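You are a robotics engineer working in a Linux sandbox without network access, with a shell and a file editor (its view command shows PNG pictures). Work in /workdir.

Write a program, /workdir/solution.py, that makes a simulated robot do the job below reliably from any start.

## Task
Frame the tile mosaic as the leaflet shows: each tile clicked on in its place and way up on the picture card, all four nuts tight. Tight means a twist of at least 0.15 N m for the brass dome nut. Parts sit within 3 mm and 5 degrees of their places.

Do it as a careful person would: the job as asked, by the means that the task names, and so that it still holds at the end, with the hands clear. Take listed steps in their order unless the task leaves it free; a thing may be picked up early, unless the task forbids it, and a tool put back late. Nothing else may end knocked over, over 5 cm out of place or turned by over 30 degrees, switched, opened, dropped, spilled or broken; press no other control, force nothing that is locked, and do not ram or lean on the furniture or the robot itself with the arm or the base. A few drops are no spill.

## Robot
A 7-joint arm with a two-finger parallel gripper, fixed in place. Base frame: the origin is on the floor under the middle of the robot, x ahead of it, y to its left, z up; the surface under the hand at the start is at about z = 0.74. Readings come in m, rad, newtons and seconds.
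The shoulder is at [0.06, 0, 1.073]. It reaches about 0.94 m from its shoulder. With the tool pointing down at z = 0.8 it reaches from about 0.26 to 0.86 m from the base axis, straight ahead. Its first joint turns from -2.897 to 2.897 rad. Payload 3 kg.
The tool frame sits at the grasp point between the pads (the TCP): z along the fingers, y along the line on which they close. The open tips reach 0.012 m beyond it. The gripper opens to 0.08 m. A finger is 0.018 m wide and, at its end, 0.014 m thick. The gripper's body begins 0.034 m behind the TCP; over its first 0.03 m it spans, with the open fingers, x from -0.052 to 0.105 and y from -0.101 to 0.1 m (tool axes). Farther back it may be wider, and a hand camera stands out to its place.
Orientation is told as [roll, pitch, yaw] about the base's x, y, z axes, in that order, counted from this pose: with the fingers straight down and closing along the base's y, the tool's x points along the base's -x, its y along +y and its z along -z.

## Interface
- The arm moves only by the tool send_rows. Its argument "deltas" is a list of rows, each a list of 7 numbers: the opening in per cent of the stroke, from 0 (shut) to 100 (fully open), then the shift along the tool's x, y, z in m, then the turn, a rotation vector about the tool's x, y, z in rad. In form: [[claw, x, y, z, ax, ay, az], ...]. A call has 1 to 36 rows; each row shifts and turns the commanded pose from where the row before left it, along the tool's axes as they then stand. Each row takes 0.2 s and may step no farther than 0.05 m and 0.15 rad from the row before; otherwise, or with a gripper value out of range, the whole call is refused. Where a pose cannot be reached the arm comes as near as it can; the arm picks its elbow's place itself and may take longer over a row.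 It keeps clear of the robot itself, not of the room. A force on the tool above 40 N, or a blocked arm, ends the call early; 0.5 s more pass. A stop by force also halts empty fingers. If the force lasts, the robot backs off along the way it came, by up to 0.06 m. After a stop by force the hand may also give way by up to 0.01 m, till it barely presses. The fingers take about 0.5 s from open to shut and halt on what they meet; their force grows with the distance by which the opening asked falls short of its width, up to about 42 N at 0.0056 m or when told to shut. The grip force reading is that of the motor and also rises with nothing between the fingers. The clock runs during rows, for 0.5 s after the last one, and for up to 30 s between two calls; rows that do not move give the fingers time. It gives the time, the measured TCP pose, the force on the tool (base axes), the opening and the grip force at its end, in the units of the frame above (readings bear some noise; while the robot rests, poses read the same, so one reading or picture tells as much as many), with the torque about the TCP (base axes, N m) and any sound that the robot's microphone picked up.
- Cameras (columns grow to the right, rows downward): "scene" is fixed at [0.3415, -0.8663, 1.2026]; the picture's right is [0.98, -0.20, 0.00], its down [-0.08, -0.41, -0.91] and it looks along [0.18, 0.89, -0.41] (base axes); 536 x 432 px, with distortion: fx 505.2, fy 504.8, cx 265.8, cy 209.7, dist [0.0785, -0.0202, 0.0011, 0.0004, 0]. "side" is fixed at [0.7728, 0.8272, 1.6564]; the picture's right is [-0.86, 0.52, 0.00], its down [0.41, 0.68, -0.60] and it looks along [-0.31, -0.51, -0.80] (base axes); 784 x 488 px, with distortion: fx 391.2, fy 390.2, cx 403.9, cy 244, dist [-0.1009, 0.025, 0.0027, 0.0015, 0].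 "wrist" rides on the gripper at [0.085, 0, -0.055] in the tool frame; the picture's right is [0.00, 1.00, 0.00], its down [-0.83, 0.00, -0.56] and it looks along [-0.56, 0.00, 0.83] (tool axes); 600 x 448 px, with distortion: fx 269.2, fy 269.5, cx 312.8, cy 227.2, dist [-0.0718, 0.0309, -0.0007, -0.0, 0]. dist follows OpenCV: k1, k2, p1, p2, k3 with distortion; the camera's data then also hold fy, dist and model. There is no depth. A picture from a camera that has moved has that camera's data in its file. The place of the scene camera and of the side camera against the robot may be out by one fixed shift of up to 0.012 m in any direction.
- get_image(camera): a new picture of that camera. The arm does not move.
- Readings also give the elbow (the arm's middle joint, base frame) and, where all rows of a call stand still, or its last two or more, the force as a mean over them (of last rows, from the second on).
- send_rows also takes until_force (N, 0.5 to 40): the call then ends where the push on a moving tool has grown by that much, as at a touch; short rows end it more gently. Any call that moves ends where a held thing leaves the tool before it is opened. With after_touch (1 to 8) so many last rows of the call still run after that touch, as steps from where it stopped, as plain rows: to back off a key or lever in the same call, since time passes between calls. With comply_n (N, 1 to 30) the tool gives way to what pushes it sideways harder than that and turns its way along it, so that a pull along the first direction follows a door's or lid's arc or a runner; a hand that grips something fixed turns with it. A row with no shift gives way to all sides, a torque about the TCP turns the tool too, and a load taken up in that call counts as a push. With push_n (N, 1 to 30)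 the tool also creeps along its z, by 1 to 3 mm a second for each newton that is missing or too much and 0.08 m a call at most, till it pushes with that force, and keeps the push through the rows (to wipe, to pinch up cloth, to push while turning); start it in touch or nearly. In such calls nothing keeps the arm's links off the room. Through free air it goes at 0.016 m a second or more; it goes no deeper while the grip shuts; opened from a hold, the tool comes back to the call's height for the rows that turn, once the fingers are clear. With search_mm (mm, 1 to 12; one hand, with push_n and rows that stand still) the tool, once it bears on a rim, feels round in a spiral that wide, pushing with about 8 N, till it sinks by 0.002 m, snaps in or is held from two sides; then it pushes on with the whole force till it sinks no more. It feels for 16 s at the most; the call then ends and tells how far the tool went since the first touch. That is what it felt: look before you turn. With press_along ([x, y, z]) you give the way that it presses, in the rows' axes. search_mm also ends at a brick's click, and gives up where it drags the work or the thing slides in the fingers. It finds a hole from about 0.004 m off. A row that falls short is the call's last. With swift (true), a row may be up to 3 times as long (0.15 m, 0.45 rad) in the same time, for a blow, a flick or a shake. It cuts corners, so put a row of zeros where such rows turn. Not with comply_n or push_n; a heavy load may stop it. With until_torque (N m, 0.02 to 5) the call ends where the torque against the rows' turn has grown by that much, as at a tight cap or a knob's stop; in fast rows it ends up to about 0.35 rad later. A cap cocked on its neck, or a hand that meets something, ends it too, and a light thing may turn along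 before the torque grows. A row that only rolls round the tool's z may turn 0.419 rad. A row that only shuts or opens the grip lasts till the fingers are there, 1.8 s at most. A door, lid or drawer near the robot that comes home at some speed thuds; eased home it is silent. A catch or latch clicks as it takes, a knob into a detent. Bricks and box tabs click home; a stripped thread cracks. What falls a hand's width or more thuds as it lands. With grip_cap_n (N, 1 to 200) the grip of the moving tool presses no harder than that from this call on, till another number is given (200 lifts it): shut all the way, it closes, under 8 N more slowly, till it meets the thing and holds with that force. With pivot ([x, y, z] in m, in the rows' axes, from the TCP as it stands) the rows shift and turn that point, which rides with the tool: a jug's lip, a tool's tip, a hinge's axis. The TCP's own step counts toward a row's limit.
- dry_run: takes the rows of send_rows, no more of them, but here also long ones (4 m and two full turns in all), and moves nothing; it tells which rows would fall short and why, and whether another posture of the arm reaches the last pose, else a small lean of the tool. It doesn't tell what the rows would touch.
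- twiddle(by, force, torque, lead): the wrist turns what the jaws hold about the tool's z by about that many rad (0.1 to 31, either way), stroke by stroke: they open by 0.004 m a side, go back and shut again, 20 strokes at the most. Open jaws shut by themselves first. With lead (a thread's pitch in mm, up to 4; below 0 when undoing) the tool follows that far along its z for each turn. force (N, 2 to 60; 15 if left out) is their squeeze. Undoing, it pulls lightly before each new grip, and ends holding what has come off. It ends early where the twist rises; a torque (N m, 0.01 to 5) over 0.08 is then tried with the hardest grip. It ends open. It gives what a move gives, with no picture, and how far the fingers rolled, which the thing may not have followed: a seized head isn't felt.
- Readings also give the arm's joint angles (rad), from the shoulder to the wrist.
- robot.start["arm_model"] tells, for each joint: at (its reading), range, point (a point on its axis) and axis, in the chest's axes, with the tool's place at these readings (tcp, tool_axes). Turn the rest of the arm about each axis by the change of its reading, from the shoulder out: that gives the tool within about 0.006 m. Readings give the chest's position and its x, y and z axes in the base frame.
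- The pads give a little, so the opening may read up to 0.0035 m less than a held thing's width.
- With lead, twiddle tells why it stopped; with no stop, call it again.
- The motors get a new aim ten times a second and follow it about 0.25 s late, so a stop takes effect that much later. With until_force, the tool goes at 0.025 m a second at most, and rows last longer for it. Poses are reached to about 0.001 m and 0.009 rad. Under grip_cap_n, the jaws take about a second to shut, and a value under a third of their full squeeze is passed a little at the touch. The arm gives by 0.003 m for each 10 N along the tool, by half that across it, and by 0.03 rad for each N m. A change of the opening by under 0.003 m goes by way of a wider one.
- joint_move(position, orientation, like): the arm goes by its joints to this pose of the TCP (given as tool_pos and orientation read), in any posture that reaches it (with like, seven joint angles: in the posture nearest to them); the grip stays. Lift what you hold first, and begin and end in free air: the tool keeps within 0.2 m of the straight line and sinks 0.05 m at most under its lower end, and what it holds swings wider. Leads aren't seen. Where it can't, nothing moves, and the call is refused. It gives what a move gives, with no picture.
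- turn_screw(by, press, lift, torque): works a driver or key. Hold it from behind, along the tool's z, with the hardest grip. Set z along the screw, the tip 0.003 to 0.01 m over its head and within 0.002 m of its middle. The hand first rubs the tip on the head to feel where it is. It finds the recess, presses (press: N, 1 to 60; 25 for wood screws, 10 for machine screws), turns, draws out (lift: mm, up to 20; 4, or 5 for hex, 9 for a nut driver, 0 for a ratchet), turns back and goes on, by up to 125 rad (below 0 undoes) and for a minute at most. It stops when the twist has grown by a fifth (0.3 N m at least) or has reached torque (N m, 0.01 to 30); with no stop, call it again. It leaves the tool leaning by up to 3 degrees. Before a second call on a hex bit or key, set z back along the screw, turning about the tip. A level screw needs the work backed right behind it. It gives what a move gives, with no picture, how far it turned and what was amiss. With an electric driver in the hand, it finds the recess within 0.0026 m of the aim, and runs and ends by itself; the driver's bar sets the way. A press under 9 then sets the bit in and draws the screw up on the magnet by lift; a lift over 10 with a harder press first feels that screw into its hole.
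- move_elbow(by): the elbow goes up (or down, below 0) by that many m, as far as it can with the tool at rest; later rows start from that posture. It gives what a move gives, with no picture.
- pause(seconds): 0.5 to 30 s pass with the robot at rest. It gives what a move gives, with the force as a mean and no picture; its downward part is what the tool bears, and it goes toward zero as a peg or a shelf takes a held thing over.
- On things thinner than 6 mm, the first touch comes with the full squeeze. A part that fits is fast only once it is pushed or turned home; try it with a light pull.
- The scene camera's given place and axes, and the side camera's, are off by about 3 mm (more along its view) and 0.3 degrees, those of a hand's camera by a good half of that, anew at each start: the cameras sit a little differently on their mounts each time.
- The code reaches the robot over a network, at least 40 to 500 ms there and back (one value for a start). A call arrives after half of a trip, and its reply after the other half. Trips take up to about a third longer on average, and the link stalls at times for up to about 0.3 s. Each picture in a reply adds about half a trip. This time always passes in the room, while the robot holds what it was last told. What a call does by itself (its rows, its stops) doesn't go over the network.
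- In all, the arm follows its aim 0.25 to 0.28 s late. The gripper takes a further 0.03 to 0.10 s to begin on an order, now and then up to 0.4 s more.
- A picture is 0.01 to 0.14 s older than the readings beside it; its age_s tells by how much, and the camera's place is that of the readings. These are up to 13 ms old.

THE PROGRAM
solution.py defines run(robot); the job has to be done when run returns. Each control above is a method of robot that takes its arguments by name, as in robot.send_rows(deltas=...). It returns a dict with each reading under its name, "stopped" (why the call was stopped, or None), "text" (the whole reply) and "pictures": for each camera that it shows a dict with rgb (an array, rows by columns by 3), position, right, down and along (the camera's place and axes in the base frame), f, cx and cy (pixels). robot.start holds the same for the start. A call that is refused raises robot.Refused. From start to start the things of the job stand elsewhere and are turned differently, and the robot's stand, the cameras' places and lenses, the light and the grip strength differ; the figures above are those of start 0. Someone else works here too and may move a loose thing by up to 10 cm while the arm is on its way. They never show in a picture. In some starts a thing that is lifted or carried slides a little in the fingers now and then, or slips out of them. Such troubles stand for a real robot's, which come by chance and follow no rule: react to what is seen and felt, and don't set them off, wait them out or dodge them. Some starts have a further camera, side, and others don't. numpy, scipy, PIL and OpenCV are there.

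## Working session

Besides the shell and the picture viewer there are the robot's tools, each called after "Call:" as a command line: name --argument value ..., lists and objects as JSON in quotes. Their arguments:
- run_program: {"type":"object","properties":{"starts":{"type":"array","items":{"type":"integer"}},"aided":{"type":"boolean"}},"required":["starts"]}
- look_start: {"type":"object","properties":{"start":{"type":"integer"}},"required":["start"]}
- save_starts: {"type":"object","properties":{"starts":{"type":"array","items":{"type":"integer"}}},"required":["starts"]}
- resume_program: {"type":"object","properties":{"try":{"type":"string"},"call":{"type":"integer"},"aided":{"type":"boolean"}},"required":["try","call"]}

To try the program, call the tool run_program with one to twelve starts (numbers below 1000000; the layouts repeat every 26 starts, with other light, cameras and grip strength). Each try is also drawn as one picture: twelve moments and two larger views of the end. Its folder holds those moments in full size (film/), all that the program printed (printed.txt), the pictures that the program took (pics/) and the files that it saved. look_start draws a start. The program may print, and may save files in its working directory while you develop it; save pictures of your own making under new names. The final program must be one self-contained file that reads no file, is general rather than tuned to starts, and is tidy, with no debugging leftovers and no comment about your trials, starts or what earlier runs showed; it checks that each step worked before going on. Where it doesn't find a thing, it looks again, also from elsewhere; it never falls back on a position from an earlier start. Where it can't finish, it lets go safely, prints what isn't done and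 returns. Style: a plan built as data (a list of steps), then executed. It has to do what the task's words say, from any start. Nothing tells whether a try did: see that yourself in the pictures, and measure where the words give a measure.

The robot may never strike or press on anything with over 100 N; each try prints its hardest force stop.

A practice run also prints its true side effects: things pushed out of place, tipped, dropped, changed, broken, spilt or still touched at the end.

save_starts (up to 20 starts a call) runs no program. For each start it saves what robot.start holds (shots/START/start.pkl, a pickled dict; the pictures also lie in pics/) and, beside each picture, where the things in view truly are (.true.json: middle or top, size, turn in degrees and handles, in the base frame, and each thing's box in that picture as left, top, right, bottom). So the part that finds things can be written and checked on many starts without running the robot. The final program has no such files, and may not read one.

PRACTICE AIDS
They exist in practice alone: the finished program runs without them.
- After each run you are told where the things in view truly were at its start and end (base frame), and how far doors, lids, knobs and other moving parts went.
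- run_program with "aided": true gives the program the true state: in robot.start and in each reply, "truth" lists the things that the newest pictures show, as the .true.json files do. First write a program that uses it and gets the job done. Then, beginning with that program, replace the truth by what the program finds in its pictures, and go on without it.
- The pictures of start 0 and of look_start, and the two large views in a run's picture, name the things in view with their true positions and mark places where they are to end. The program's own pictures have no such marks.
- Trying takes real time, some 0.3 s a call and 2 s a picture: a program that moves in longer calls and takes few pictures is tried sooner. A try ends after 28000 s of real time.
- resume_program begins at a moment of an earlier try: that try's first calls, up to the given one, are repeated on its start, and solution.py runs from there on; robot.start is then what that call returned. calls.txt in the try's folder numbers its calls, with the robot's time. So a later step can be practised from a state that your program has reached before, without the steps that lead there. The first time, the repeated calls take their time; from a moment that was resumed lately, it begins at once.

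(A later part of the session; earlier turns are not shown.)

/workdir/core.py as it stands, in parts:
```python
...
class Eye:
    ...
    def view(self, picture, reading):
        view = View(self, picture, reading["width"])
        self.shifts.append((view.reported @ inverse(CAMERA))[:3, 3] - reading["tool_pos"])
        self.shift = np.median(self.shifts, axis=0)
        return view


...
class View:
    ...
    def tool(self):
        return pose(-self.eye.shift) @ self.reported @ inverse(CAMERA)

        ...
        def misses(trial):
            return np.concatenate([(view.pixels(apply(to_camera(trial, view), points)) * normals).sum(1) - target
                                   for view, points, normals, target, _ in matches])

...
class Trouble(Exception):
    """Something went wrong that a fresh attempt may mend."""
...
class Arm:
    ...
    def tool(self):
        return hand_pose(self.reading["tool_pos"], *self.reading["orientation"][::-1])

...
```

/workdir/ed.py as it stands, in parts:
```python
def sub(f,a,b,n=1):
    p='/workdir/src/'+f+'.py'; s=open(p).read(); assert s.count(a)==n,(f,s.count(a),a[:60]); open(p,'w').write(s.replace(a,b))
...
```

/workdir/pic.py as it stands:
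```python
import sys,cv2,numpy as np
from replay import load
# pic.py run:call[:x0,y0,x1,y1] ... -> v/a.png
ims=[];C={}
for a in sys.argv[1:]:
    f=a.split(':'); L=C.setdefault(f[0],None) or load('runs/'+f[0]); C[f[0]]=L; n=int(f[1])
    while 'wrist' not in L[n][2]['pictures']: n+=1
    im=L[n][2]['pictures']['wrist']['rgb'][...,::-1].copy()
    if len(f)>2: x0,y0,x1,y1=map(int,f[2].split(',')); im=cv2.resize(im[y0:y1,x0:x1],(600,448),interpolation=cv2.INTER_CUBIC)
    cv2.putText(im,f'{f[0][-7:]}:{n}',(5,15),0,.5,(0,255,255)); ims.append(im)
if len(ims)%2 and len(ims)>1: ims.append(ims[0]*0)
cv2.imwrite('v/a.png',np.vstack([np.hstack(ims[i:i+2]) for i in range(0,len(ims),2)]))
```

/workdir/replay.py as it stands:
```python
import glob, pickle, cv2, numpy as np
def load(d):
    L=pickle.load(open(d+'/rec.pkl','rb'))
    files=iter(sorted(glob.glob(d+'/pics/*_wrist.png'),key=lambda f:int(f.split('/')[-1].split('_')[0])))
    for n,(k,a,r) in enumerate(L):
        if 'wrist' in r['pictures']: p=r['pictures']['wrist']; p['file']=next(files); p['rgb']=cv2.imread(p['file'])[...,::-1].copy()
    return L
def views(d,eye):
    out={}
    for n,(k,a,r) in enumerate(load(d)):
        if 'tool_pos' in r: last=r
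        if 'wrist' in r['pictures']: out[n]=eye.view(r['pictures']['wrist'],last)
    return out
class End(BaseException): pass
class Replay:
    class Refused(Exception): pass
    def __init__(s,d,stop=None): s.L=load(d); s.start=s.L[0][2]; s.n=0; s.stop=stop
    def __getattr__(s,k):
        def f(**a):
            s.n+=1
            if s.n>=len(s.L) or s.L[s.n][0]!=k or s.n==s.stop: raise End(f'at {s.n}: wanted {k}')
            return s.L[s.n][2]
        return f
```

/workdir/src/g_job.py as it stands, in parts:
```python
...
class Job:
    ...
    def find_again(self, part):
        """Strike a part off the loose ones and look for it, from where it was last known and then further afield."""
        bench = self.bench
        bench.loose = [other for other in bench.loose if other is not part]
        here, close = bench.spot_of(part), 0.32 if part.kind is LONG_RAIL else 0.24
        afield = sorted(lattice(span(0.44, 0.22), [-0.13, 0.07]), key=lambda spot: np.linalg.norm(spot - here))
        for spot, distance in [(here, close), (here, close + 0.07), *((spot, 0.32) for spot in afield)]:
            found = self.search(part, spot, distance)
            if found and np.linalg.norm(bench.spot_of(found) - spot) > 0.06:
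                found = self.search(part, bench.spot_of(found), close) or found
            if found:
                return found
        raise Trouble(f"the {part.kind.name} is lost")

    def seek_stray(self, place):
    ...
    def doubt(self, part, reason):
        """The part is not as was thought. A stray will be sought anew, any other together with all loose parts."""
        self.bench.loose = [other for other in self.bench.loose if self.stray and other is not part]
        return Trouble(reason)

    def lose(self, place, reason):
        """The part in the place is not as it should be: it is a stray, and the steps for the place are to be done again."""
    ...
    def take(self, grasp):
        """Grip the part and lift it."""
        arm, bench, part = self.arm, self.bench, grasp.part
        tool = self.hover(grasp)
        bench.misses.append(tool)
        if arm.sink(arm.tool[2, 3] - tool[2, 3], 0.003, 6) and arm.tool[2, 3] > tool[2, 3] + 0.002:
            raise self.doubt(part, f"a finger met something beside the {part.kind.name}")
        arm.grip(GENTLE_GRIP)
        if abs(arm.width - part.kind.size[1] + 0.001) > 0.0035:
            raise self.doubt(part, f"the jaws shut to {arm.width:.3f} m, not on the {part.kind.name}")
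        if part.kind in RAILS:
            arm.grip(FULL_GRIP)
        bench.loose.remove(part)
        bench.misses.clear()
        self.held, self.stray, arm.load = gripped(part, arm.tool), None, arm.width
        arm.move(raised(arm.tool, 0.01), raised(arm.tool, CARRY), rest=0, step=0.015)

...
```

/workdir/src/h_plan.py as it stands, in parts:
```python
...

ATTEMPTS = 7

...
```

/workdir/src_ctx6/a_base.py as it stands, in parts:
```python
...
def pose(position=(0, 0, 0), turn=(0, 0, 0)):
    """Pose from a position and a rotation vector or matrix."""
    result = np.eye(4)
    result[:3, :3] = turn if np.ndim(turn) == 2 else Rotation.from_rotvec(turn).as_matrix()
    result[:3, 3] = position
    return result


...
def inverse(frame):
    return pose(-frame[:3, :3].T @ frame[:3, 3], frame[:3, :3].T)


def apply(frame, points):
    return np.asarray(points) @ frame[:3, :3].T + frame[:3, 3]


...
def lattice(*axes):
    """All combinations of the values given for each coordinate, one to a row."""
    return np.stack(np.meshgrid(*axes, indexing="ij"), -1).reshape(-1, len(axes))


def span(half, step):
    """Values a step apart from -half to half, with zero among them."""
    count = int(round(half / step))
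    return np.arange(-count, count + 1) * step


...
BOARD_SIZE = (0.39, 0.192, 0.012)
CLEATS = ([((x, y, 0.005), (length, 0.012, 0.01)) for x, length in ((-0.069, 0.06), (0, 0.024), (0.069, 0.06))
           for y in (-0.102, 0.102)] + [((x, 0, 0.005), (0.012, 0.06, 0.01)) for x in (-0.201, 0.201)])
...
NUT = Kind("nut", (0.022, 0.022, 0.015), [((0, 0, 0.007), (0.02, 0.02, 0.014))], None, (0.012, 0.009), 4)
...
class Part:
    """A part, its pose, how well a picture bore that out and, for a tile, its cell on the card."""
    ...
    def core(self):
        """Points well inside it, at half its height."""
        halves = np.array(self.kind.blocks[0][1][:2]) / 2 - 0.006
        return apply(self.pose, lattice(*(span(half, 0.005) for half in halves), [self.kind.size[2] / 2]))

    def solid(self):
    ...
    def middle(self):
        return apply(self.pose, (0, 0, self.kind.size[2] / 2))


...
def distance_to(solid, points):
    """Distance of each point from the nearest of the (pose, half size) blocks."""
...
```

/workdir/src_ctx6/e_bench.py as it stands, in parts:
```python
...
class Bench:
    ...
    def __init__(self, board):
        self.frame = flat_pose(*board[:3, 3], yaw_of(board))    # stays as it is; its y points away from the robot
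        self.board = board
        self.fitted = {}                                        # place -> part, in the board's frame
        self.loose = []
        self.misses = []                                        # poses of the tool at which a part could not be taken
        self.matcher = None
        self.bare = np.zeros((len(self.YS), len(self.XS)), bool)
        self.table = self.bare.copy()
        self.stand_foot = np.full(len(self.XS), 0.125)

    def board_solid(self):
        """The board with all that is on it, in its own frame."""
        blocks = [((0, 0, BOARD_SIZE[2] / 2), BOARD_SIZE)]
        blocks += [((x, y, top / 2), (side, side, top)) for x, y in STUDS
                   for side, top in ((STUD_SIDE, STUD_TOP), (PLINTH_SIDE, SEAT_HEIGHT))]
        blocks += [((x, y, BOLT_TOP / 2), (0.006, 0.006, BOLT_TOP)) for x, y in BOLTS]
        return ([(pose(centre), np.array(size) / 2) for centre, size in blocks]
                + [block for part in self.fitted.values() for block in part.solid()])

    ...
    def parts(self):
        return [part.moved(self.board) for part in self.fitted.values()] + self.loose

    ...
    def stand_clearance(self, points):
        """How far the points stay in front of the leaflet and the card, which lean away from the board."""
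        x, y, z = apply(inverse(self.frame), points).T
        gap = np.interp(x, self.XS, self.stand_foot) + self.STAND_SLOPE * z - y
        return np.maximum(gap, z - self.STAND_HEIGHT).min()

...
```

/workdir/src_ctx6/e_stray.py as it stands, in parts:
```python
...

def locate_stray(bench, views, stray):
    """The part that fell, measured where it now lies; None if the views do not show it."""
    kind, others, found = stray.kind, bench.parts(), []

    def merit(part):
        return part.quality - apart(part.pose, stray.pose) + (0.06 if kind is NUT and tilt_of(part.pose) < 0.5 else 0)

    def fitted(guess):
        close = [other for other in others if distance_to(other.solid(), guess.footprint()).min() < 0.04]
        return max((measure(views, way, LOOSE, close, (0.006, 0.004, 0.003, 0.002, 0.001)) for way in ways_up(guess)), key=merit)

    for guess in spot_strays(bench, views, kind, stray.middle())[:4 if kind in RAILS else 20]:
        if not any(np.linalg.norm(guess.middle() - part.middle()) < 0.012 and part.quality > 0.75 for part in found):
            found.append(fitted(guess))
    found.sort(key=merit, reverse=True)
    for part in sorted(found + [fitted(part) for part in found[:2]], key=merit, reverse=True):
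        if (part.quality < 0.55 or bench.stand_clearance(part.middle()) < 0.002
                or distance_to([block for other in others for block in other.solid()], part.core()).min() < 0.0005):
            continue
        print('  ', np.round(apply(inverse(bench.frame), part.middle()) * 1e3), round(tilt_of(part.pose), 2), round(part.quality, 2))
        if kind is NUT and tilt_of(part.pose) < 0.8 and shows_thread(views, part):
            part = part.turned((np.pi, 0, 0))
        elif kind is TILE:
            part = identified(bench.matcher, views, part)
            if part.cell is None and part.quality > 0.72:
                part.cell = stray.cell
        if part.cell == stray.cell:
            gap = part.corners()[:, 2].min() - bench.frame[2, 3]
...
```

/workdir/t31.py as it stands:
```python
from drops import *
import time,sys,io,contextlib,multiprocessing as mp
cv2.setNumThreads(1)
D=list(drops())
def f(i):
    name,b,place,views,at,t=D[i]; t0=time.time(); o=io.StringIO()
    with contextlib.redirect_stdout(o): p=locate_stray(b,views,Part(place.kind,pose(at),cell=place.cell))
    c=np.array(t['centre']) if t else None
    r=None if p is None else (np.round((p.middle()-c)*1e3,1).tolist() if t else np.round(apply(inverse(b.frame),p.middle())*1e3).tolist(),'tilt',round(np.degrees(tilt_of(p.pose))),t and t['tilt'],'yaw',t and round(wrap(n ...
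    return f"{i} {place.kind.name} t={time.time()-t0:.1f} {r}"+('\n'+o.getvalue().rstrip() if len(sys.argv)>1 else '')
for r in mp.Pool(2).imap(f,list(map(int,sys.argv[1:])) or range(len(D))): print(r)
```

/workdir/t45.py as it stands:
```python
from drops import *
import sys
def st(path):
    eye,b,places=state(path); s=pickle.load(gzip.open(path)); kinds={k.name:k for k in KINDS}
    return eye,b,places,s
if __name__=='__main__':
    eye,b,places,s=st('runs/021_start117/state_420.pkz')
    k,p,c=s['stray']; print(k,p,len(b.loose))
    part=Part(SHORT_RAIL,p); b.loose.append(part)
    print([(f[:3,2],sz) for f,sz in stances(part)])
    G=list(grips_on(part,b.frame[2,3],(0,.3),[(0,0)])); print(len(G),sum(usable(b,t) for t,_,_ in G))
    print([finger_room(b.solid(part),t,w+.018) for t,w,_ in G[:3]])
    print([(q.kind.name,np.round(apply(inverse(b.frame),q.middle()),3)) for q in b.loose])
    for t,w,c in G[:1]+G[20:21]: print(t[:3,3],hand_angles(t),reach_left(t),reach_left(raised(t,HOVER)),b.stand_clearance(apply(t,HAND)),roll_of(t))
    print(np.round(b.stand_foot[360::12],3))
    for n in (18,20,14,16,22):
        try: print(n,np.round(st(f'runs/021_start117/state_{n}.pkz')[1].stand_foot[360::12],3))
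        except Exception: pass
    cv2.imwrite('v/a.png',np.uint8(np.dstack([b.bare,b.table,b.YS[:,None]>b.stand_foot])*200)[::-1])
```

```bash
cd /workdir && sed -n 912,990p runs/035_start139/log.txt | cut -c1-170 | grep -v "get_image$" | head -60; python3 pic.py 035_start139:657 035_start139:659 035_start139:661 035_start139:663
```

```text
STEP put on the top right nut 647
grasp the top right nut True None 0.01 [ 0.0842 -0.3605  0.7548] [1.8336 0.     0.    ] 0.039999999999999994
  [648] send n=17 claw=80.0 sum=[-227.6  478.1   30.2] | t 1421.7 [0.0863, -0.3615, 0.8301] [0.002, -0.002, 1.839] F [-0.62, -0.24, -0.09] M [0.01, -0.02, -0.01] w 0.0792
close 0.96 [-0.5209  0.7522  0.    ]
  [650] send n=5 claw=40.0 sum=[-2.4  1.9 51.3] | t 1423.4 [0.0854, -0.3599, 0.7782] [0.0, 0.004, 1.906] F [0.05, -0.01, 0.06] M [-0.01, 0.0, 0.05] w 0.0396  
  [651] send n=3 claw=40.0 sum=[-0.7  1.6 -0.6] | t 1424.6 [0.0832, -0.3599, 0.779] [0.0, -0.005, 1.914] F [0.49, -0.14, 0.23] M [0.0, 0.0, -0.01] w 0.0396  
  [652] send until_force=6 n=9 claw=40.0 sum=[ 0.1 -0.  24.2] | t 1427.0 [0.0831, -0.3597, 0.7557] [0.0, -0.005, 1.914] F [1.0, 0.0, 0.5] M [-0.01, 0.0, 0.01] w 0.0396  
  [653] send grip_cap_n=24 n=1 claw=0.0 sum=[0. 0. 0.] | t 1428.4 [0.0831, -0.3596, 0.7553] [0.0, -0.003, 1.914] F [-0.07, -0.26, 0.44] M [-0.01, -0.01, -0.05] w 0.0207  
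  [654] send n=6 claw=0.0 sum=[ -0.2  -0.  -62. ] | t 1430.2 [0.0829, -0.3595, 0.8175] [0.0, -0.003, 1.914] F [-0.3, -0.2, -0.4] M [0.05, 0.01, 0.01] w 0.0207  
! INJECT ('nut', 15) 654
  [655] send n=10 claw=34.0 sum=[ 271.6 -192.5   -0.6] | t 1432.8 [0.409, -0.4552, 0.819] [-0.002, -0.002, 2.539] F [0.5, -1.6, 0.6] M [0.05, 0.01, 0.02] w 0.0341  
! put on the top right nut: the part has slipped from the jaws
STEP put on the top right nut 655
  [656] send n=1 claw=40.1 sum=[0. 0. 0.] | t 1433.6 [0.409, -0.4547, 0.8186] [-0.002, -0.002, 2.539] F [0.0, -0.07, -0.07] M [-0.03, -0.02, 0.01] w 0.0397  
  [657] send n=36 claw=80.0 sum=[ 11.7  -1.5 -87.7] | t 1441.5 [0.3992, -0.4628, 0.9059] [-0.003, 0.169, -1.707] F [-0.5, 0.0, 0.1] M [-0.01, -0.01, 0.01] w 0.0799  
  [658] send n=9 claw=80.0 sum=[  0.9  -0.7 -14.8] | t 1443.8 [0.398, -0.4645, 0.9207] [0.004, 0.201, -2.414] F [-0.2, 0.07, 0.14] M [0.01, -0.02, 0.02] w 0.0799  
  TILT brass dome nut [0.022, -0.507, 0.751] 1.0 90
  [660] send n=16 claw=80.0 sum=[ 1.5 17.7 -0.6] | t 1447.8 [0.4171, -0.466, 0.9213] [0.0, 0.203, -0.918] F [0.16, 0.11, -0.04] M [-0.01, -0.02, 0.02] w 0.0799  
  TILT brass dome nut [0.022, -0.507, 0.751] 1.0 90
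  [662] send n=16 claw=80.0 sum=[ 0.7 16.7 -0.2] | t 1451.7 [0.4209, -0.4485, 0.9219] [-0.002, 0.204, 0.583] F [0.0, 0.11, -0.08] M [0.0, -0.01, 0.0] w 0.0799  
  TILT brass dome nut [0.022, -0.507, 0.751] 1.0 90
  [664] send n=16 claw=80.0 sum=[ 0.5 17.1  0.3] | t 1455.6 [0.403, -0.4434, 0.9216] [-0.003, 0.201, 2.082] F [0.07, 0.04, 0.08] M [-0.01, -0.02, 0.06] w 0.0799  
  TILT brass dome nut [0.022, -0.507, 0.751] 1.0 90
   [36. 48. 29.] 2.39 0.76
  [666] send n=36 claw=80.0 sum=[-37.5  41.6  -7.7] | t 1469.9 [0.4738, -0.3415, 0.9226] [-0.002, 0.201, -1.929] F [-0.3, 0.0, 0.3] M [-0.01, -0.01, 0.02] w 0.0799  
  [667] send n=5 claw=80.0 sum=[6.7 1.4 1.3] | t 1471.5 [0.4784, -0.3361, 0.9224] [-0.003, 0.203, -2.151] F [-0.11, -0.02, -0.17] M [-0.02, -0.02, -0.01] w 0.0799  
  TILT brass dome nut [0.022, -0.507, 0.751] 1.0 90
  [669] send n=16 claw=80.0 sum=[ 1.3 17.   1. ] | t 1475.4 [0.4962, -0.3314, 0.9214] [0.002, 0.204, -0.649] F [-0.04, 0.28, 0.01] M [-0.01, -0.03, 0.01] w 0.0799  
  TILT brass dome nut [0.022, -0.507, 0.751] 1.0 90
  [671] send n=16 claw=80.0 sum=[ 0.4 15.7 -0.1] | t 1479.3 [0.4959, -0.3138, 0.9213] [-0.004, 0.206, 0.85] F [-0.08, 0.48, -0.14] M [0.0, 0.06, 0.01] w 0.0799  
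  TILT brass dome nut [0.022, -0.507, 0.751] 1.0 90
  [673] send n=16 claw=80.0 sum=[ 1.3 17.4 -0.1] | t 1483.3 [0.4763, -0.3155, 0.9223] [-0.004, 0.201, 2.351] F [-0.15, 0.05, -0.02] M [0.0, 0.01, -0.01] w 0.0799  
  TILT brass dome nut [0.022, -0.507, 0.751] 1.0 90
   [-13.   2.  15.] 1.62 0.76
stray 0.76 [-13.4654   2.0215  15.308 ] 1.62 False False
! put on the top right nut: the nut cannot be gripped where it lies
STEP put on the top right nut 674
  [675] send n=36 claw=80.0 sum=[-8.2 16.8 -1.1] | t 1511.7 [0.4815, -0.2707, 0.9212] [-0.007, 0.2, -1.813] F [0.3, 0.0, 0.2] M [0.0, 0.0, -0.02] w 0.0799  
  [676] send n=5 claw=80.0 sum=[ 2.4 -0.4  0.5] | t 1513.3 [0.4824, -0.2678, 0.9207] [-0.002, 0.194, -2.042] F [0.15, 0.07, -0.12] M [0.02, 0.01, -0.03] w 0.0799  
  TILT brass dome nut [0.022, -0.507, 0.751] 1.0 90
  [678] send n=16 claw=80.0 sum=[ 0.2 16.3 -1. ] | t 1517.2 [0.4999, -0.2639, 0.9217] [0.003, 0.199, -0.543] F [0.29, -0.04, 0.02] M [-0.02, -0.02, 0.0] w 0.0799  
  TILT brass dome nut [0.022, -0.507, 0.751] 1.0 90
  [680] send n=16 claw=80.0 sum=[ 1.  16.7  0.3] | t 1521.2 [0.4958, -0.2465, 0.9215] [0.004, 0.202, 0.96] F [0.16, -0.07, -0.03] M [0.02, 0.0, 0.01] w 0.0799  
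  TILT brass dome nut [0.022, -0.507, 0.751] 1.0 90
  [682] send n=16 claw=80.0 sum=[ 0.5 16.3 -0. ] | t 1525.1 [0.4778, -0.2482, 0.9217] [-0.001, 0.204, 2.463] F [0.09, 0.11, 0.07] M [0.01, -0.02, -0.01] w 0.0799  
  TILT brass dome nut [0.022, -0.507, 0.751] 1.0 90
   [11. 64.  9.] 1.62 0.8
  [684] send n=36 claw=80.0 sum=[ -0.1 -31.5   0.1] | t 1554.5 [0.5064, -0.3262, 0.9214] [-0.007, 0.204, -1.878] F [0.1, 0.6, -0.1] M [0.0, 0.02, 0.01] w 0.0799  
  [685] send n=5 claw=80.0 sum=[-3.4  3.  -0.7] | t 1556.1 [0.5086, -0.3307, 0.9216] [-0.007, 0.202, -2.112] F [-0.06, -0.08, -0.06] M [0.02, 0.02, -0.02] w 0.0799  
  TILT brass dome nut [0.022, -0.507, 0.751] 1.0 90
  [687] send n=16 claw=80.0 sum=[ 1.7 16.3  0.2] | t 1560.0 [0.5258, -0.3259, 0.9215] [0.005, 0.195, -0.614] F [0.15, 0.09, 0.17] M [0.01, 0.01, 0.01] w 0.0799  
  TILT brass dome nut [0.022, -0.507, 0.751] 1.0 90
  [689] send n=16 claw=80.0 sum=[ 0.8 16.4  0. ] | t 1564.0 [0.5224, -0.3077, 0.9218] [-0.004, 0.206, 0.895] F [-0.02, -0.23, -0.07] M [-0.01, 0.0, 0.02] w 0.0799  
  TILT brass dome nut [0.022, -0.507, 0.751] 1.0 90
  [691] send n=16 claw=80.0 sum=[ 1.1 15.7  0.3] | t 1567.9 [0.5061, -0.3087, 0.922] [0.0, 0.194, 2.386] F [-0.2, -0.09, 0.17] M [-0.03, 0.0, -0.02] w 0.0799  
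  TILT brass dome nut [0.022, -0.507, 0.751] 1.0 90
   [  4. 103.   2.] 1.54 0.9
stray 0.9 [  3.8031 102.7855  10.7942] 1.54 False False
! put on the top right nut: the nut cannot be gripped where it lies
STEP put on the top right nut 692
```

View /workdir/v/a.png

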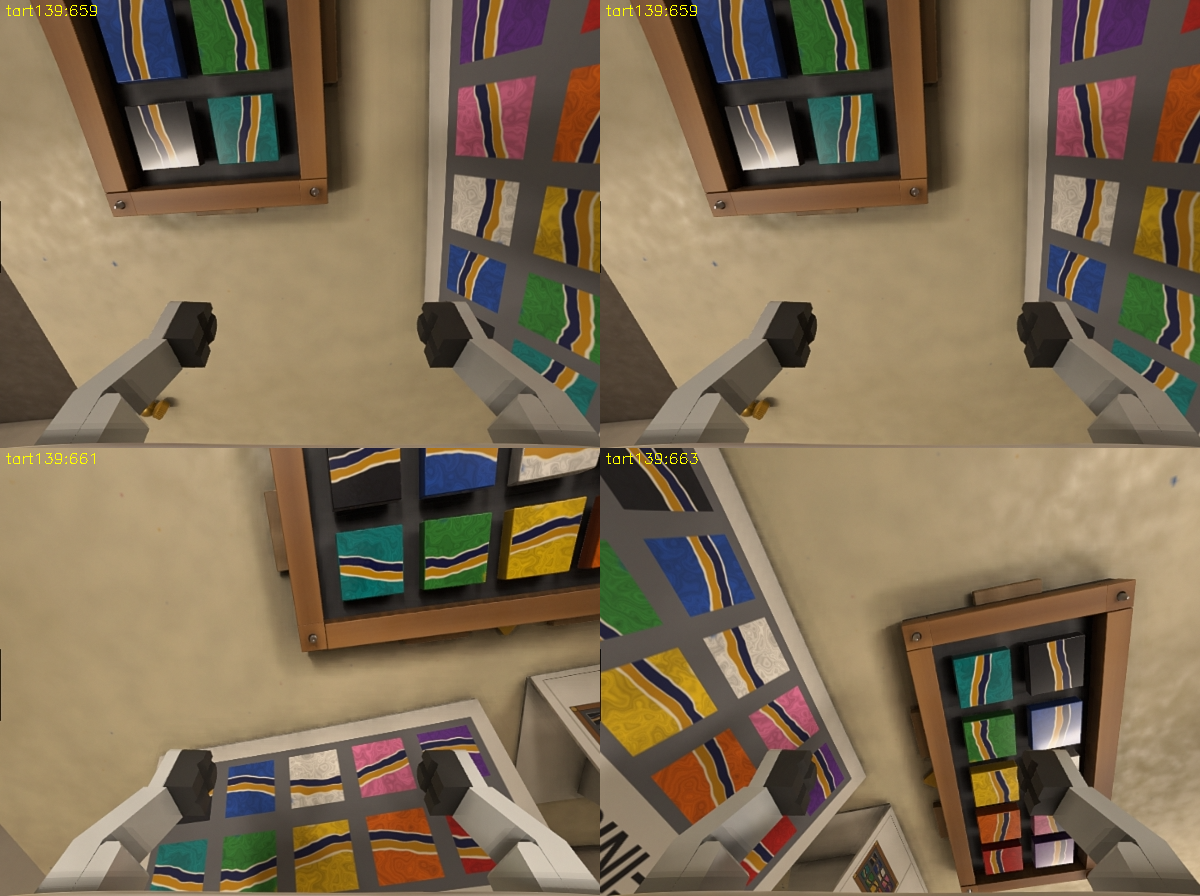

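```bash
cd /workdir && cp -r src src_ctx7 && cat ed.py && cat mk.sh rs.sh sm.sh && grep -n "core()" src/*.py && cat > e1.py <<'EOF'
from ed import *
sub('src/a_base.py','''        """Points well inside it, at half its height."""
        halves = np.array(self.kind.blocks[0][1][:2]) / 2 - 0.006
        return apply(self.pose, lattice(*(span(half, 0.005) for half in halves), [self.kind.size[2] / 2]))
''','''        """Points that lie deeper inside it than it is ever measured amiss."""
        centre, size = self.kind.blocks[0]
        halves = np.array(size) / 2 - 0.004
        return apply(self.pose, centre + lattice(*(np.linspace(-half, half, int(half / 0.003) + 2) for half in halves)))
''')
sub('src/e_stray.py','''def locate_stray(''','''def is_possible(bench, others, part):
    """Whether the part keeps out of the table, the jig, the board, the stands and the other parts."""
    solid = [(bench.frame @ pose(centre), np.array(size) / 2) for centre, size in [BOARD_BLOCK, *CLEATS]]
    solid += [block for other in others for block in other.solid()]
    core = part.core()
    return (core[:, 2].min() > bench.frame[2, 3] and distance_to(solid, core).min() > 0
            and bench.stand_clearance(part.middle()) > 0.002)


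def locate_stray(''')
sub('src/e_stray.py','''        if (part.quality < 0.55 or bench.stand_clearance(part.middle()) < 0.002
                or distance_to([block for other in others for block in other.solid()], part.core()).min() < 0.0005):
            continue
''','''        doubts = sum(np.linalg.norm(part.middle() - spot) < 0.012 for spot in bench.doubted)
        if part.quality < 0.55 or doubts >= 2 or not is_possible(bench, others, part):
            continue
''')
sub('src/a_base.py','''CLEATS = (''','''BOARD_BLOCK = ((0, 0, BOARD_SIZE[2] / 2), BOARD_SIZE)
CLEATS = (''')
sub('src/e_bench.py','''        blocks = [((0, 0, BOARD_SIZE[2] / 2), BOARD_SIZE)]
''','''        blocks = [BOARD_BLOCK]
''')
sub('src/e_bench.py','''        self.matcher = None
''','''        self.doubted = []                                       # spots at which a stray was seen but could not be had
        self.matcher = None
''')
sub('src/g_job.py','''lattice(span(0.44, 0.22), [-0.13, 0.07])''','''lattice(np.linspace(-0.53, 0.53, 6), [-0.15, 0.05])''')
sub('src/g_job.py','''                return found
        raise Trouble(f"the {part.kind.name} is lost")''','''                return found
        bench.doubted.clear()
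        raise Trouble(f"the {part.kind.name} is lost")''')
sub('src/g_job.py','''        self.bench.loose = [other for other in self.bench.loose if self.stray and other is not part]
''','''        self.bench.loose = [other for other in self.bench.loose if self.stray and other is not part]
        if self.stray:
            self.bench.doubted.append(part.middle())
''')
sub('src/g_job.py','''        bench.misses.clear()
        self.held, self.stray''','''        bench.misses.clear()
        bench.doubted.clear()
        self.held, self.stray''')
sub('src/h_plan.py','ATTEMPTS = 7','ATTEMPTS = 9')
EOF
python3 e1.py && ./mk.sh && cat > t49.py <<'EOF'
from t45 import *
import time
d='runs/035_start139'; L=load(d)
for n0,n1,sn in ((657,665,655),(666,674,655),(675,683,674),(684,692,674),(693,701,692)):
    eye,b,places,s=st(f'{d}/state_{sn}.pkz')
    views=[eye.view(L[n][2]['pictures']['wrist'],L[n-1][2]) for n in range(n0,n1+1) if 'wrist' in L[n][2]['pictures']]
    at=np.mean([v.tool[:3,3] for v in views],0); at[2]=.74; t=time.time()
    print(n0,len(views),np.round(apply(inverse(b.frame),at),3),locate_stray(b,views,Part(NUT,pose(at))),time.time()-t)
EOF
python3 t49.py; python3 t31.py
```

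```text
def sub(f,a,b,n=1):
    p='/workdir/src/'+f+'.py'; s=open(p).read(); assert s.count(a)==n,(f,s.count(a),a[:60]); open(p,'w').write(s.replace(a,b))
def between(f,a,b,new):
    p='/workdir/src/'+f+'.py'; s=open(p).read(); assert s.count(a)==1,(f,s.count(a),a); i=s.index(a); j=s.index(b,i+1) if b else len(s); open(p,'w').write(s[:i]+new+s[j:])
#!/bin/bash
# builds solution.py (with dev hooks unless "final")
cd /workdir; cat src/[a-y]_*.py > core.py
if [ "$1" == final ]; then cp core.py solution.py; else cat core.py src/z_dev.py $1 > solution.py; fi
#!/bin/bash
# rs.sh run call "stop step" : build a solution that resumes from a state
[ -f runs/$1/state_$2.pkz ] || { echo NO STATE; ls runs/$1/*.pkz; exit 1; }
cat > ex25.py <<F
def fn(robot):
    job,plan=restore(robot,'/workdir/runs/$1/state_$2.pkz'); names=[s.what for s in plan]
    execute(job,plan[:names.index('$3') if '$3' in names else None])
def run(robot): devrun(robot,fn)
F
./mk.sh ex25.py
#!/bin/bash
# sm.sh run : summary of a run's log
grep -E "^(STEP|!|grasp|stray|release|press|Traceback|[A-Za-z]*Error)|heard.*(pop|thud)" runs/$1/log.txt | sed -E 's/^  (\[[0-9]+\]).*(\{.*)/\1 \2/; s/^grasp .* (True|False) (None|\[.*\]) ([0-9.]+) \[.*\] (\[.*\]) [0-9.]+$/  g \1 \2 \3 \4/; s/ +/ /g' | awk '/^STEP/{s=$0;next} /^ g True None 0\.[0-4]/{next} /^release 0.0 /{next} {if(s){print s;s=""} print}' | cut -c1-${2:-120}
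src/e_stray.py:84:                or distance_to([block for other in others for block in other.solid()], part.core()).min() < 0.0005):
[('nut', array([0.864, 0.007, 0.747]), array([-0.466,  0.082])), ('nut', array([ 0.003, -0.494,  0.747]), array([ 0.497, -0.174]))]
0 long rail t=9.5 ([-0.8, -0.9, 0.2], 'tilt', 176, 180, 'yaw', 0, 0.78)
1 short rail t=7.3 ([-0.6, 0.2, -0.4], 'tilt', 1, 0, 'yaw', 0, 0.92)
2 nut t=10.8 ([-0.9, -0.2, 0.4], 'tilt', 3, 0, 'yaw', 79, 1.0)
3 nut t=14.5 ([-0.5, 0.3, 0.3], 'tilt', 3, 0, 'yaw', -124, 0.81)
4 tile t=12.2 ([-0.4, -0.1, -0.1], 'tilt', 2, 0, 'yaw', 1, 0.97)
5 tile t=10.7 ([-0.1, 0.7, 0.1], 'tilt', 8, 7, 'yaw', 0, 0.94)
6 tile t=11.7 ([-0.1, -0.0, 1.3], 'tilt', 10, 7, 'yaw', 0, 0.93)
7 tile t=10.9 ([196.0, 3.0, 26.0], 'tilt', 23, None, 'yaw', None, 0.89)
8 tile t=12.1 ([0.3, 0.4, 1.4], 'tilt', 9, 8, 'yaw', 0, 0.89)
9 tile t=11.9 ([-164.0, -122.0, 11.0], 'tilt', 10, None, 'yaw', None, 0.83)
10 tile t=13.0 ([-0.1, -0.4, -1.7], 'tilt', 17, 17, 'yaw', 0, 0.87)
11 tile t=12.4 ([-0.6, 0.1, -0.8], 'tilt', 18, 20, 'yaw', -1, 0.95)
12 tile t=16.3 ([0.4, 0.7, -0.3], 'tilt', 90, 90, 'yaw', 138, 0.92)
13 tile t=12.9 ([-238.0, 8.0, 25.0], 'tilt', 0, None, 'yaw', None, 0.93)
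14 long rail t=7.0 ([0.3, 0.6, 0.6], 'tilt', 18, 20, 'yaw', 0, 0.83)
15 short rail t=5.9 ([-0.3, 0.1, -0.0], 'tilt', 89, 90, 'yaw', 180, 0.82)
16 nut t=9.2 ([-0.2, -0.0, -0.4], 'tilt', 94, 90, 'yaw', -158, 0.98)
17 nut t=10.9 ([-0.1, 0.5, 0.1], 'tilt', 2, 0, 'yaw', 128, 0.96)
18 nut t=12.6 ([-0.3, 0.4, -0.2], 'tilt', 178, 180, 'yaw', 88, 0.96)
19 nut t=18.5 ([0.1, -0.2, -2.1], 'tilt', 6, 6, 'yaw', 69, 0.86)
20 nut t=17.9 ([-0.5, 0.5, -1.2], 'tilt', 2, 0, 'yaw', -170, 0.97)
21 tile t=12.5 ([-0.9, 0.5, -0.1], 'tilt', 11, 12, 'yaw', -1, 0.88)
22 tile t=14.9 ([222.0, -98.0, 13.0], 'tilt', 16, None, 'yaw', None, 0.93)
23 tile t=15.6 ([0.3, 0.1, 0.3], 'tilt', 1, 0, 'yaw', -1, 0.85)
24 tile t=11.5 ([-16.0, -69.0, 24.0], 'tilt', 12, None, 'yaw', None, 0.85)Traceback (most recent call last):
  File "/workdir/e1.py", line 2, in <module>
    sub('src/a_base.py','''        """Points well inside it, at half its height."""
    ~~~^^^^^^^^^^^^^^^^^^^^^^^^^^^^^^^^^^^^^^^^^^^^^^^^^^^^^^^^^^^^^^^^^^^^^^^^^^^^
            halves = np.array(self.kind.blocks[0][1][:2]) / 2 - 0.006
            ^^^^^^^^^^^^^^^^^^^^^^^^^^^^^^^^^^^^^^^^^^^^^^^^^^^^^^^^^
    ...<4 lines>...
            return apply(self.pose, centre + lattice(*(np.linspace(-half, half, int(half / 0.003) + 2) for half in halves)))
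            ^^^^^^^^^^^^^^^^^^^^^^^^^^^^^^^^^^^^^^^^^^^^^^^^^^^^^^^^^^^^^^^^^^^^^^^^^^^^^^^^^^^^^^^^^^^^^^^^^^^^^^^^^^^^^^^^
    ''')
    ^^^^
  File "/workdir/ed.py", line 2, in sub
    p='/workdir/src/'+f+'.py'; s=open(p).read(); assert s.count(a)==n,(f,s.count(a),a[:60]); open(p,'w').write(s.replace(a,b))
                                 ~~~~^^^
FileNotFoundError: [Errno 2] No such file or directory: '/workdir/src/src/a_base.py.py'
```

```bash
cd /workdir && sed -i -E "s#'src/([a-z_]+)\.py'#'\1'#" e1.py && python3 e1.py && ./mk.sh && cat > t49.py <<'EOF'
from t45 import *
import time
d='runs/035_start139'; L=load(d)
for n0,n1,sn in ((657,665,655),(666,674,655),(675,683,674),(684,692,674),(693,701,692)):
    eye,b,places,s=st(f'{d}/state_{sn}.pkz'); b.doubted=[]
    views=[eye.view(L[n][2]['pictures']['wrist'],L[n-1][2]) for n in range(n0,n1+1) if 'wrist' in L[n][2]['pictures']]
    at=np.mean([v.tool[:3,3] for v in views],0); at[2]=.74; t=time.time()
    print(n0,len(views),np.round(apply(inverse(b.frame),at),3),locate_stray(b,views,Part(NUT,pose(at))),time.time()-t)
EOF
python3 t49.py; python3 t31.py | cut -c1-90
```

```text
   [36. 48. 29.] 2.4 0.81
657 4 [0.183 0.087 0.   ] Part(kind=Kind(name='nut', size=(0.022, 0.022, 0.015), blocks=[((0, 0, 0.007), (0.02, 0.02, 0.014))], edges=None, grip_depths=(0.012, 0.009), count=4), pose=array([[-0.84050726, -0.10810368, -0.53090596,  0.49011653],
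       [ 0.14809804,  0.89673353, -0.41705629, -0.32121973],
       [ 0.5211665 , -0.42916498, -0.73770109,  0.77445685],
       [ 0.        ,  0.        ,  0.        ,  1.        ]]), quality=np.float64(0.8061224489795918), cell=None) 5.629372596740723
   [12. 43. 42.] 1.52 0.62
666 4 [0.035 0.048 0.   ] Part(kind=Kind(name='nut', size=(0.022, 0.022, 0.015), blocks=[((0, 0, 0.007), (0.02, 0.02, 0.014))], edges=None, grip_depths=(0.012, 0.009), count=4), pose=array([[-0.76624716,  0.04021312, -0.64128636,  0.50467844],
       [-0.64245701, -0.0313432 ,  0.76568048, -0.30943842],
       [ 0.01069043,  0.99869941,  0.04985184,  0.78158806],
       [ 0.        ,  0.        ,  0.        ,  1.        ]]), quality=np.float64(0.6197916666666666), cell=None) 11.905667543411255
   [15.  2. 27.] 1.51 0.63
675 4 [-0.014  0.002  0.   ] Part(kind=Kind(name='nut', size=(0.022, 0.022, 0.015), blocks=[((0, 0, 0.007), (0.02, 0.02, 0.014))], edges=None, grip_depths=(0.012, 0.009), count=4), pose=array([[-0.82865595,  0.02976274,  0.55896645,  0.46456488],
       [-0.55972202, -0.05542043, -0.82682515, -0.27077753],
       [ 0.00636957, -0.99801942,  0.06258333,  0.76604571],
       [ 0.        ,  0.        ,  0.        ,  1.        ]]), quality=np.float64(0.6260162601626016), cell=None) 13.627437353134155
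   [12. 48. 44.] 1.55 0.69
684 4 [0.011 0.065 0.   ] Part(kind=Kind(name='nut', size=(0.022, 0.022, 0.015), blocks=[((0, 0, 0.007), (0.02, 0.02, 0.014))], edges=None, grip_depths=(0.012, 0.009), count=4), pose=array([[-0.14103247, -0.1095439 ,  0.9839258 ,  0.4958945 ],
       [-0.69322507, -0.69861236, -0.1771434 , -0.30603739],
       [ 0.7067877 , -0.707065  ,  0.02258845,  0.78324165],
       [ 0.        ,  0.        ,  0.        ,  1.        ]]), quality=np.float64(0.6927083333333334), cell=None) 10.41815185546875
   [12. 48. 39.] 1.55 0.72
693 4 [0.003 0.104 0.   ] Part(kind=Kind(name='nut', size=(0.022, 0.022, 0.015), blocks=[((0, 0, 0.007), (0.02, 0.02, 0.014))], edges=None, grip_depths=(0.012, 0.009), count=4), pose=array([[-0.70354356,  0.69184533, -0.16240841,  0.50447864],
       [-0.13093724,  0.0984247 ,  0.98649279, -0.31513214],
       [ 0.69848543,  0.71530596,  0.02134226,  0.7786308 ],
       [ 0.        ,  0.        ,  0.        ,  1.        ]]), quality=np.float64(0.71875), cell=None) 11.43648648262024
0 long rail t=9.5 ([-0.8, -0.9, 0.2], 'tilt', 176, 180, 'yaw', 0, 0.78)
1 short rail t=7.3 ([-0.6, 0.2, -0.4], 'tilt', 1, 0, 'yaw', 0, 0.92)
2 nut t=7.0 ([-0.9, -0.2, 0.4], 'tilt', 3, 0, 'yaw', 79, 1.0)
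3 nut t=12.1 ([-0.5, 0.3, 0.3], 'tilt', 3, 0, 'yaw', -124, 0.81)
4 tile t=11.5 ([-0.4, -0.1, -0.1], 'tilt', 2, 0, 'yaw', 1, 0.97)
5 tile t=15.8 ([-0.1, 0.7, 0.1], 'tilt', 8, 7, 'yaw', 0, 0.94)
6 tile t=14.9 ([-0.1, -0.0, 1.3], 'tilt', 10, 7, 'yaw', 0, 0.93)
7 tile t=12.5 ([196.0, 3.0, 26.0], 'tilt', 23, None, 'yaw', None, 0.89)
8 tile t=12.4 ([0.3, 0.4, 1.4], 'tilt', 9, 8, 'yaw', 0, 0.89)
9 tile t=12.6 ([-164.0, -122.0, 11.0], 'tilt', 10, None, 'yaw', None, 0.83)
10 tile t=14.2 ([-0.1, -0.4, -1.7], 'tilt', 17, 17, 'yaw', 0, 0.87)
11 tile t=10.5 ([-0.6, 0.1, -0.8], 'tilt', 18, 20, 'yaw', -1, 0.95)
12 tile t=14.7 ([0.4, 0.7, -0.3], 'tilt', 90, 90, 'yaw', 138, 0.92)
13 tile t=13.4 ([-238.0, 8.0, 25.0], 'tilt', 0, None, 'yaw', None, 0.93)
14 long rail t=8.2 ([0.3, 0.6, 0.6], 'tilt', 18, 20, 'yaw', 0, 0.83)
15 short rail t=6.5 ([-0.3, 0.1, -0.0], 'tilt', 89, 90, 'yaw', 180, 0.82)
16 nut t=9.3 ([-0.2, -0.0, -0.4], 'tilt', 94, 90, 'yaw', -158, 0.98)
17 nut t=11.1 ([-0.1, 0.5, 0.1], 'tilt', 2, 0, 'yaw', 128, 0.96)
18 nut t=13.0 ([-0.3, 0.4, -0.2], 'tilt', 178, 180, 'yaw', 88, 0.96)
19 nut t=19.3 ([0.1, -0.2, -2.1], 'tilt', 6, 6, 'yaw', 69, 0.86)
20 nut t=17.7 ([-0.5, 0.5, -1.2], 'tilt', 2, 0, 'yaw', -170, 0.97)
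21 tile t=14.5 ([-0.9, 0.5, -0.1], 'tilt', 11, 12, 'yaw', -1, 0.88)
22 tile t=14.6 ([222.0, -98.0, 13.0], 'tilt', 16, None, 'yaw', None, 0.93)
23 tile t=15.7 ([0.3, 0.1, 0.3], 'tilt', 1, 0, 'yaw', -1, 0.85)
24 tile t=10.4 ([-16.0, -69.0, 24.0], 'tilt', 12, None, 'yaw', None, 0.85)
```

```bash
cd /workdir && grep -l "nut" runs/0{1[7-9],2*,3*}_*/log.txt | while read f; do n=$(awk '/^STEP/{s=$0} /^stray/ && s~/nut/{c++} END{print c+0}' $f); [ $n -gt 0 ] && echo $f $n; done; cat > t50.py <<'EOF'
# collect nut searches: (run, state call, picture calls, spot)
from t45 import *
import re,os
def searches():
    for d in sorted(glob.glob('runs/0[123]*_start*')):
        if not os.path.exists(d+'/log.txt') or d<'runs/017': continue
        step=None; pics=[]; 
        for l in open(d+'/log.txt'):
            if l.startswith('STEP'): step=(l[5:].rsplit(' ',1)[0],int(l.split()[-1])); pics=[]
            m=re.match(r'  \[(\d+)\] get_image',l)
            if m: pics.append(int(m[1]))
            m=re.match(r'   \[ *(-?\d+)\. +(-?\d+)\. +(-?\d+)\.\] (\S+) (\S+)',l)
            if m and step and 'nut' in step[0] and len(pics)>=4 and os.path.exists(f'{d}/state_{step[1]}.pkz'):
                yield d,step[1],pics[-4:],np.array(m.groups(),float); pics=[]
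if __name__=='__main__':
    for s in searches(): print(s)
EOF
python3 t50.py
```

```text
runs/020_start105/log.txt 9
runs/021_start112/log.txt 6
runs/021_start114/log.txt 5
runs/021_start120/log.txt 3
runs/035_start134/log.txt 13
runs/035_start137/log.txt 5
runs/035_start139/log.txt 7
runs/035_start145/log.txt 9
runs/035_start148/log.txt 7
runs/035_start150/log.txt 6
('runs/020_start105', 915, [929, 931, 933, 935], array([ 2.39e+02, -1.61e+02,  9.00e+00,  1.00e-02,  1.00e+00]))
('runs/020_start105', 953, [956, 958, 960, 962], array([ 163.  , -112.  ,   11.  ,    1.54,    0.95]))
('runs/020_start105', 962, [965, 967, 969, 971], array([ 163.  , -112.  ,   12.  ,    1.53,    0.97]))
('runs/020_start105', 971, [974, 976, 978, 980], array([ 163.  , -112.  ,   11.  ,    1.53,    0.96]))
('runs/020_start105', 980, [983, 985, 987, 989], array([ 163.  , -112.  ,   12.  ,    1.55,    0.97]))
('runs/020_start105', 989, [992, 994, 996, 998], array([ 163.  , -112.  ,   12.  ,    1.52,    0.96]))
('runs/021_start114', 699, [714, 716, 718, 720], array([ 2.81e+02, -2.30e+01,  9.00e+00,  2.00e-02,  9.60e-01]))
('runs/035_start134', 403, [407, 409, 411, 413], array([-1.89e+02, -1.21e+02,  1.10e+01,  4.00e-02,  9.30e-01]))
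('runs/035_start134', 403, [430, 432, 434, 436], array([-182.  , -188.  ,   10.  ,    1.59,    0.96]))
('runs/035_start134', 403, [450, 454, 456, 458], array([-1.79e+02, -1.80e+02,  8.00e+00,  3.00e-02,  9.80e-01]))
('runs/035_start134', 480, [483, 485, 487, 489], array([-187.  ,  -84.  ,   41.  ,    2.41,    0.93]))
('runs/035_start134', 480, [504, 506, 508, 510], array([-290.  ,  -71.  ,   10.  ,    1.62,    0.96]))
('runs/035_start134', 480, [524, 526, 528, 530], array([-3.02e+02, -7.40e+01,  8.00e+00,  4.00e-02,  9.80e-01]))
('runs/035_start134', 550, [553, 555, 557, 559], array([-185.  ,  -79.  ,   42.  ,    0.29,    0.82]))
('runs/035_start134', 550, [573, 575, 577, 579], array([-2.37e+02, -7.90e+01,  8.00e+00,  2.00e-02,  1.00e+00]))
('runs/035_start134', 653, [656, 658, 660, 662], array([2.79e+02, 2.00e+01, 7.00e+00, 1.00e-02, 9.90e-01]))
('runs/035_start134', 653, [665, 667, 669, 671], array([2.78e+02, 2.00e+01, 8.00e+00, 2.00e-02, 9.50e-01]))
('runs/035_start134', 836, [839, 843, 845, 847], array([ 2.17e+02, -1.36e+02,  9.00e+00,  5.00e-02,  9.00e-01]))
('runs/035_start134', 836, [850, 852, 854, 856], array([ 2.17e+02, -1.35e+02,  1.10e+01,  4.00e-02,  9.20e-01]))
('runs/035_start134', 836, [870, 872, 874, 876], array([ 222.  , -158.  ,   11.  ,    1.55,    1.  ]))
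('runs/035_start134', 836, [891, 893, 895, 897], array([ 2.17e+02, -1.59e+02,  8.00e+00,  4.00e-02,  1.00e+00]))
('runs/035_start134', 970, [973, 975, 977, 979], array([-3.02e+02, -1.91e+02,  8.00e+00,  6.00e-02,  9.90e-01]))
('runs/035_start134', 970, [982, 984, 986, 988], array([-3.02e+02, -1.91e+02,  8.00e+00,  5.00e-02,  9.70e-01]))
('runs/035_start137', 558, [561, 563, 565, 567], array([-2.2e+02, -1.0e+02,  8.0e+00,  5.0e-02,  1.0e+00]))
('runs/035_start137', 720, [724, 726, 728, 730], array([-2.47e+02, -3.00e+01,  7.00e+00,  5.00e-02,  1.00e+00]))
('runs/035_start137', 720, [733, 735, 737, 739], array([-2.47e+02, -3.00e+01,  8.00e+00,  2.00e-02,  9.80e-01]))
('runs/035_start137', 805, [819, 821, 823, 825], array([ 1.21e+02, -2.20e+02,  8.00e+00,  3.00e-02,  1.00e+00]))
('runs/035_start137', 834, [838, 840, 842, 844], array([-1.15e+02,  5.10e+01,  3.80e+01,  7.00e-02,  9.00e-01]))
('runs/035_start137', 834, [858, 860, 862, 864], array([-1.95e+02,  1.42e+02,  8.00e+00,  1.00e-02,  9.80e-01]))
('runs/035_start139', 565, [569, 571, 573, 575], array([-2.67e+02, -1.74e+02,  9.00e+00,  5.00e-02,  9.90e-01]))
('runs/035_start139', 655, [659, 661, 663, 665], array([36.  , 48.  , 29.  ,  2.39,  0.76]))
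('runs/035_start139', 655, [668, 670, 672, 674], array([-13.  ,   2.  ,  15.  ,   1.62,   0.76]))
('runs/035_start139', 674, [677, 679, 681, 683], array([11.  , 64.  ,  9.  ,  1.62,  0.8 ]))
('runs/035_start139', 674, [686, 688, 690, 692], array([  4.  , 103.  ,   2.  ,   1.54,   0.9 ]))
('runs/035_start139', 692, [695, 697, 699, 701], array([  2.  , 102.  ,   3.  ,   1.63,   0.84]))
('runs/035_start139', 701, [704, 706, 708, 710], array([  1.  , 101.  ,   1.  ,   1.54,   0.86]))
('runs/035_start139', 710, [713, 715, 717, 719], array([  0.  , 102.  ,   2.  ,   1.53,   0.83]))
('runs/035_start139', 719, [722, 724, 726, 728], array([ -2.  , 102.  ,   3.  ,   2.4 ,   0.82]))
('runs/035_start145', 743, [746, 748, 750, 752], array([-2.8e+02, -2.9e+01,  8.0e+00,  2.0e-02,  9.5e-01]))
('runs/035_start145', 743, [755, 757, 759, 761], array([-2.8e+02, -2.9e+01,  8.0e+00,  3.0e-02,  9.9e-01]))
('runs/035_start145', 840, [844, 846, 848, 850], array([3.09e+02, 1.05e+02, 8.00e+00, 5.00e-02, 1.00e+00]))
('runs/035_start145', 840, [853, 855, 857, 859], array([3.09e+02, 1.05e+02, 8.00e+00, 3.00e-02, 9.70e-01]))
('runs/035_start145', 1009, [1023, 1025, 1027, 1029], array([-400.  , -100.  ,    8.  ,    0.  ,    0.98]))
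('runs/035_start145', 1036, [1039, 1041, 1043, 1045], array([-2.4e+02,  8.5e+01,  1.1e+01,  5.0e-02,  9.7e-01]))
('runs/035_start145', 1036, [1060, 1062, 1064, 1066], array([-282.  ,  -83.  ,   11.  ,    1.61,    0.99]))
('runs/035_start145', 1036, [1080, 1082, 1084, 1086], array([-3.32e+02, -9.20e+01,  1.10e+01,  2.00e-02,  9.40e-01]))
('runs/035_start145', 1036, [1101, 1103, 1105, 1107], array([-340.  , -103.  ,   11.  ,    1.54,    0.98]))
('runs/035_start145', 1036, [1121, 1123, 1125, 1127], array([-3.42e+02, -9.70e+01,  8.00e+00,  2.00e-02,  9.80e-01]))
('runs/035_start145', 1133, [1138, 1140, 1142, 1144], array([-3.41e+02, -9.60e+01,  8.00e+00,  4.00e-02,  9.80e-01]))
('runs/035_start148', 493, [497, 499, 501, 503], array([-189.  , -105.  ,   10.  ,    1.53,    0.95]))
('runs/035_start148', 493, [512, 514, 516, 518], array([-1.88e+02, -1.12e+02,  1.20e+01,  5.00e-02,  9.60e-01]))
('runs/035_start148', 493, [534, 536, 538, 540], array([-199.  , -160.  ,   11.  ,    1.56,    0.97]))
('runs/035_start148', 493, [555, 557, 559, 561], array([-1.99e+02, -1.79e+02,  8.00e+00,  4.00e-02,  1.00e+00]))
('runs/035_start148', 643, [648, 650, 652, 654], array([2.2e+02, 9.2e+01, 9.0e+00, 8.0e-02, 9.8e-01]))
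('runs/035_start148', 736, [740, 742, 744, 746], array([ 3.05e+02, -2.10e+01,  8.00e+00,  4.00e-02,  1.00e+00]))
('runs/035_start148', 736, [749, 751, 753, 755], array([ 3.05e+02, -2.00e+01,  8.00e+00,  1.00e-02,  9.70e-01]))
('runs/035_start148', 837, [840, 842, 844, 846], array([-2.95e+02, -9.00e+01,  8.00e+00,  3.00e-02,  9.90e-01]))
('runs/035_start150', 600, [605, 607, 609, 611], array([-2.18e+02, -1.20e+02,  8.00e+00,  6.00e-02,  9.90e-01]))
('runs/035_start150', 691, [694, 696, 698, 700], array([ 1.78e+02, -5.90e+01,  4.10e+01,  1.00e-01,  8.50e-01]))
('runs/035_start150', 691, [715, 717, 719, 721], array([ 2.35e+02, -8.10e+01,  8.00e+00,  1.00e-02,  9.70e-01]))
('runs/035_start150', 945, [948, 950, 952, 954], array([ 2.24e+02, -8.90e+01,  1.10e+01,  3.00e-02,  9.10e-01]))
('runs/035_start150', 945, [969, 971, 973, 975], array([ 262.  , -102.  ,   11.  ,    1.58,    1.  ]))
('runs/035_start150', 945, [991, 993, 995, 997], array([ 2.84e+02, -9.80e+01,  8.00e+00,  3.00e-02,  9.70e-01]))
```

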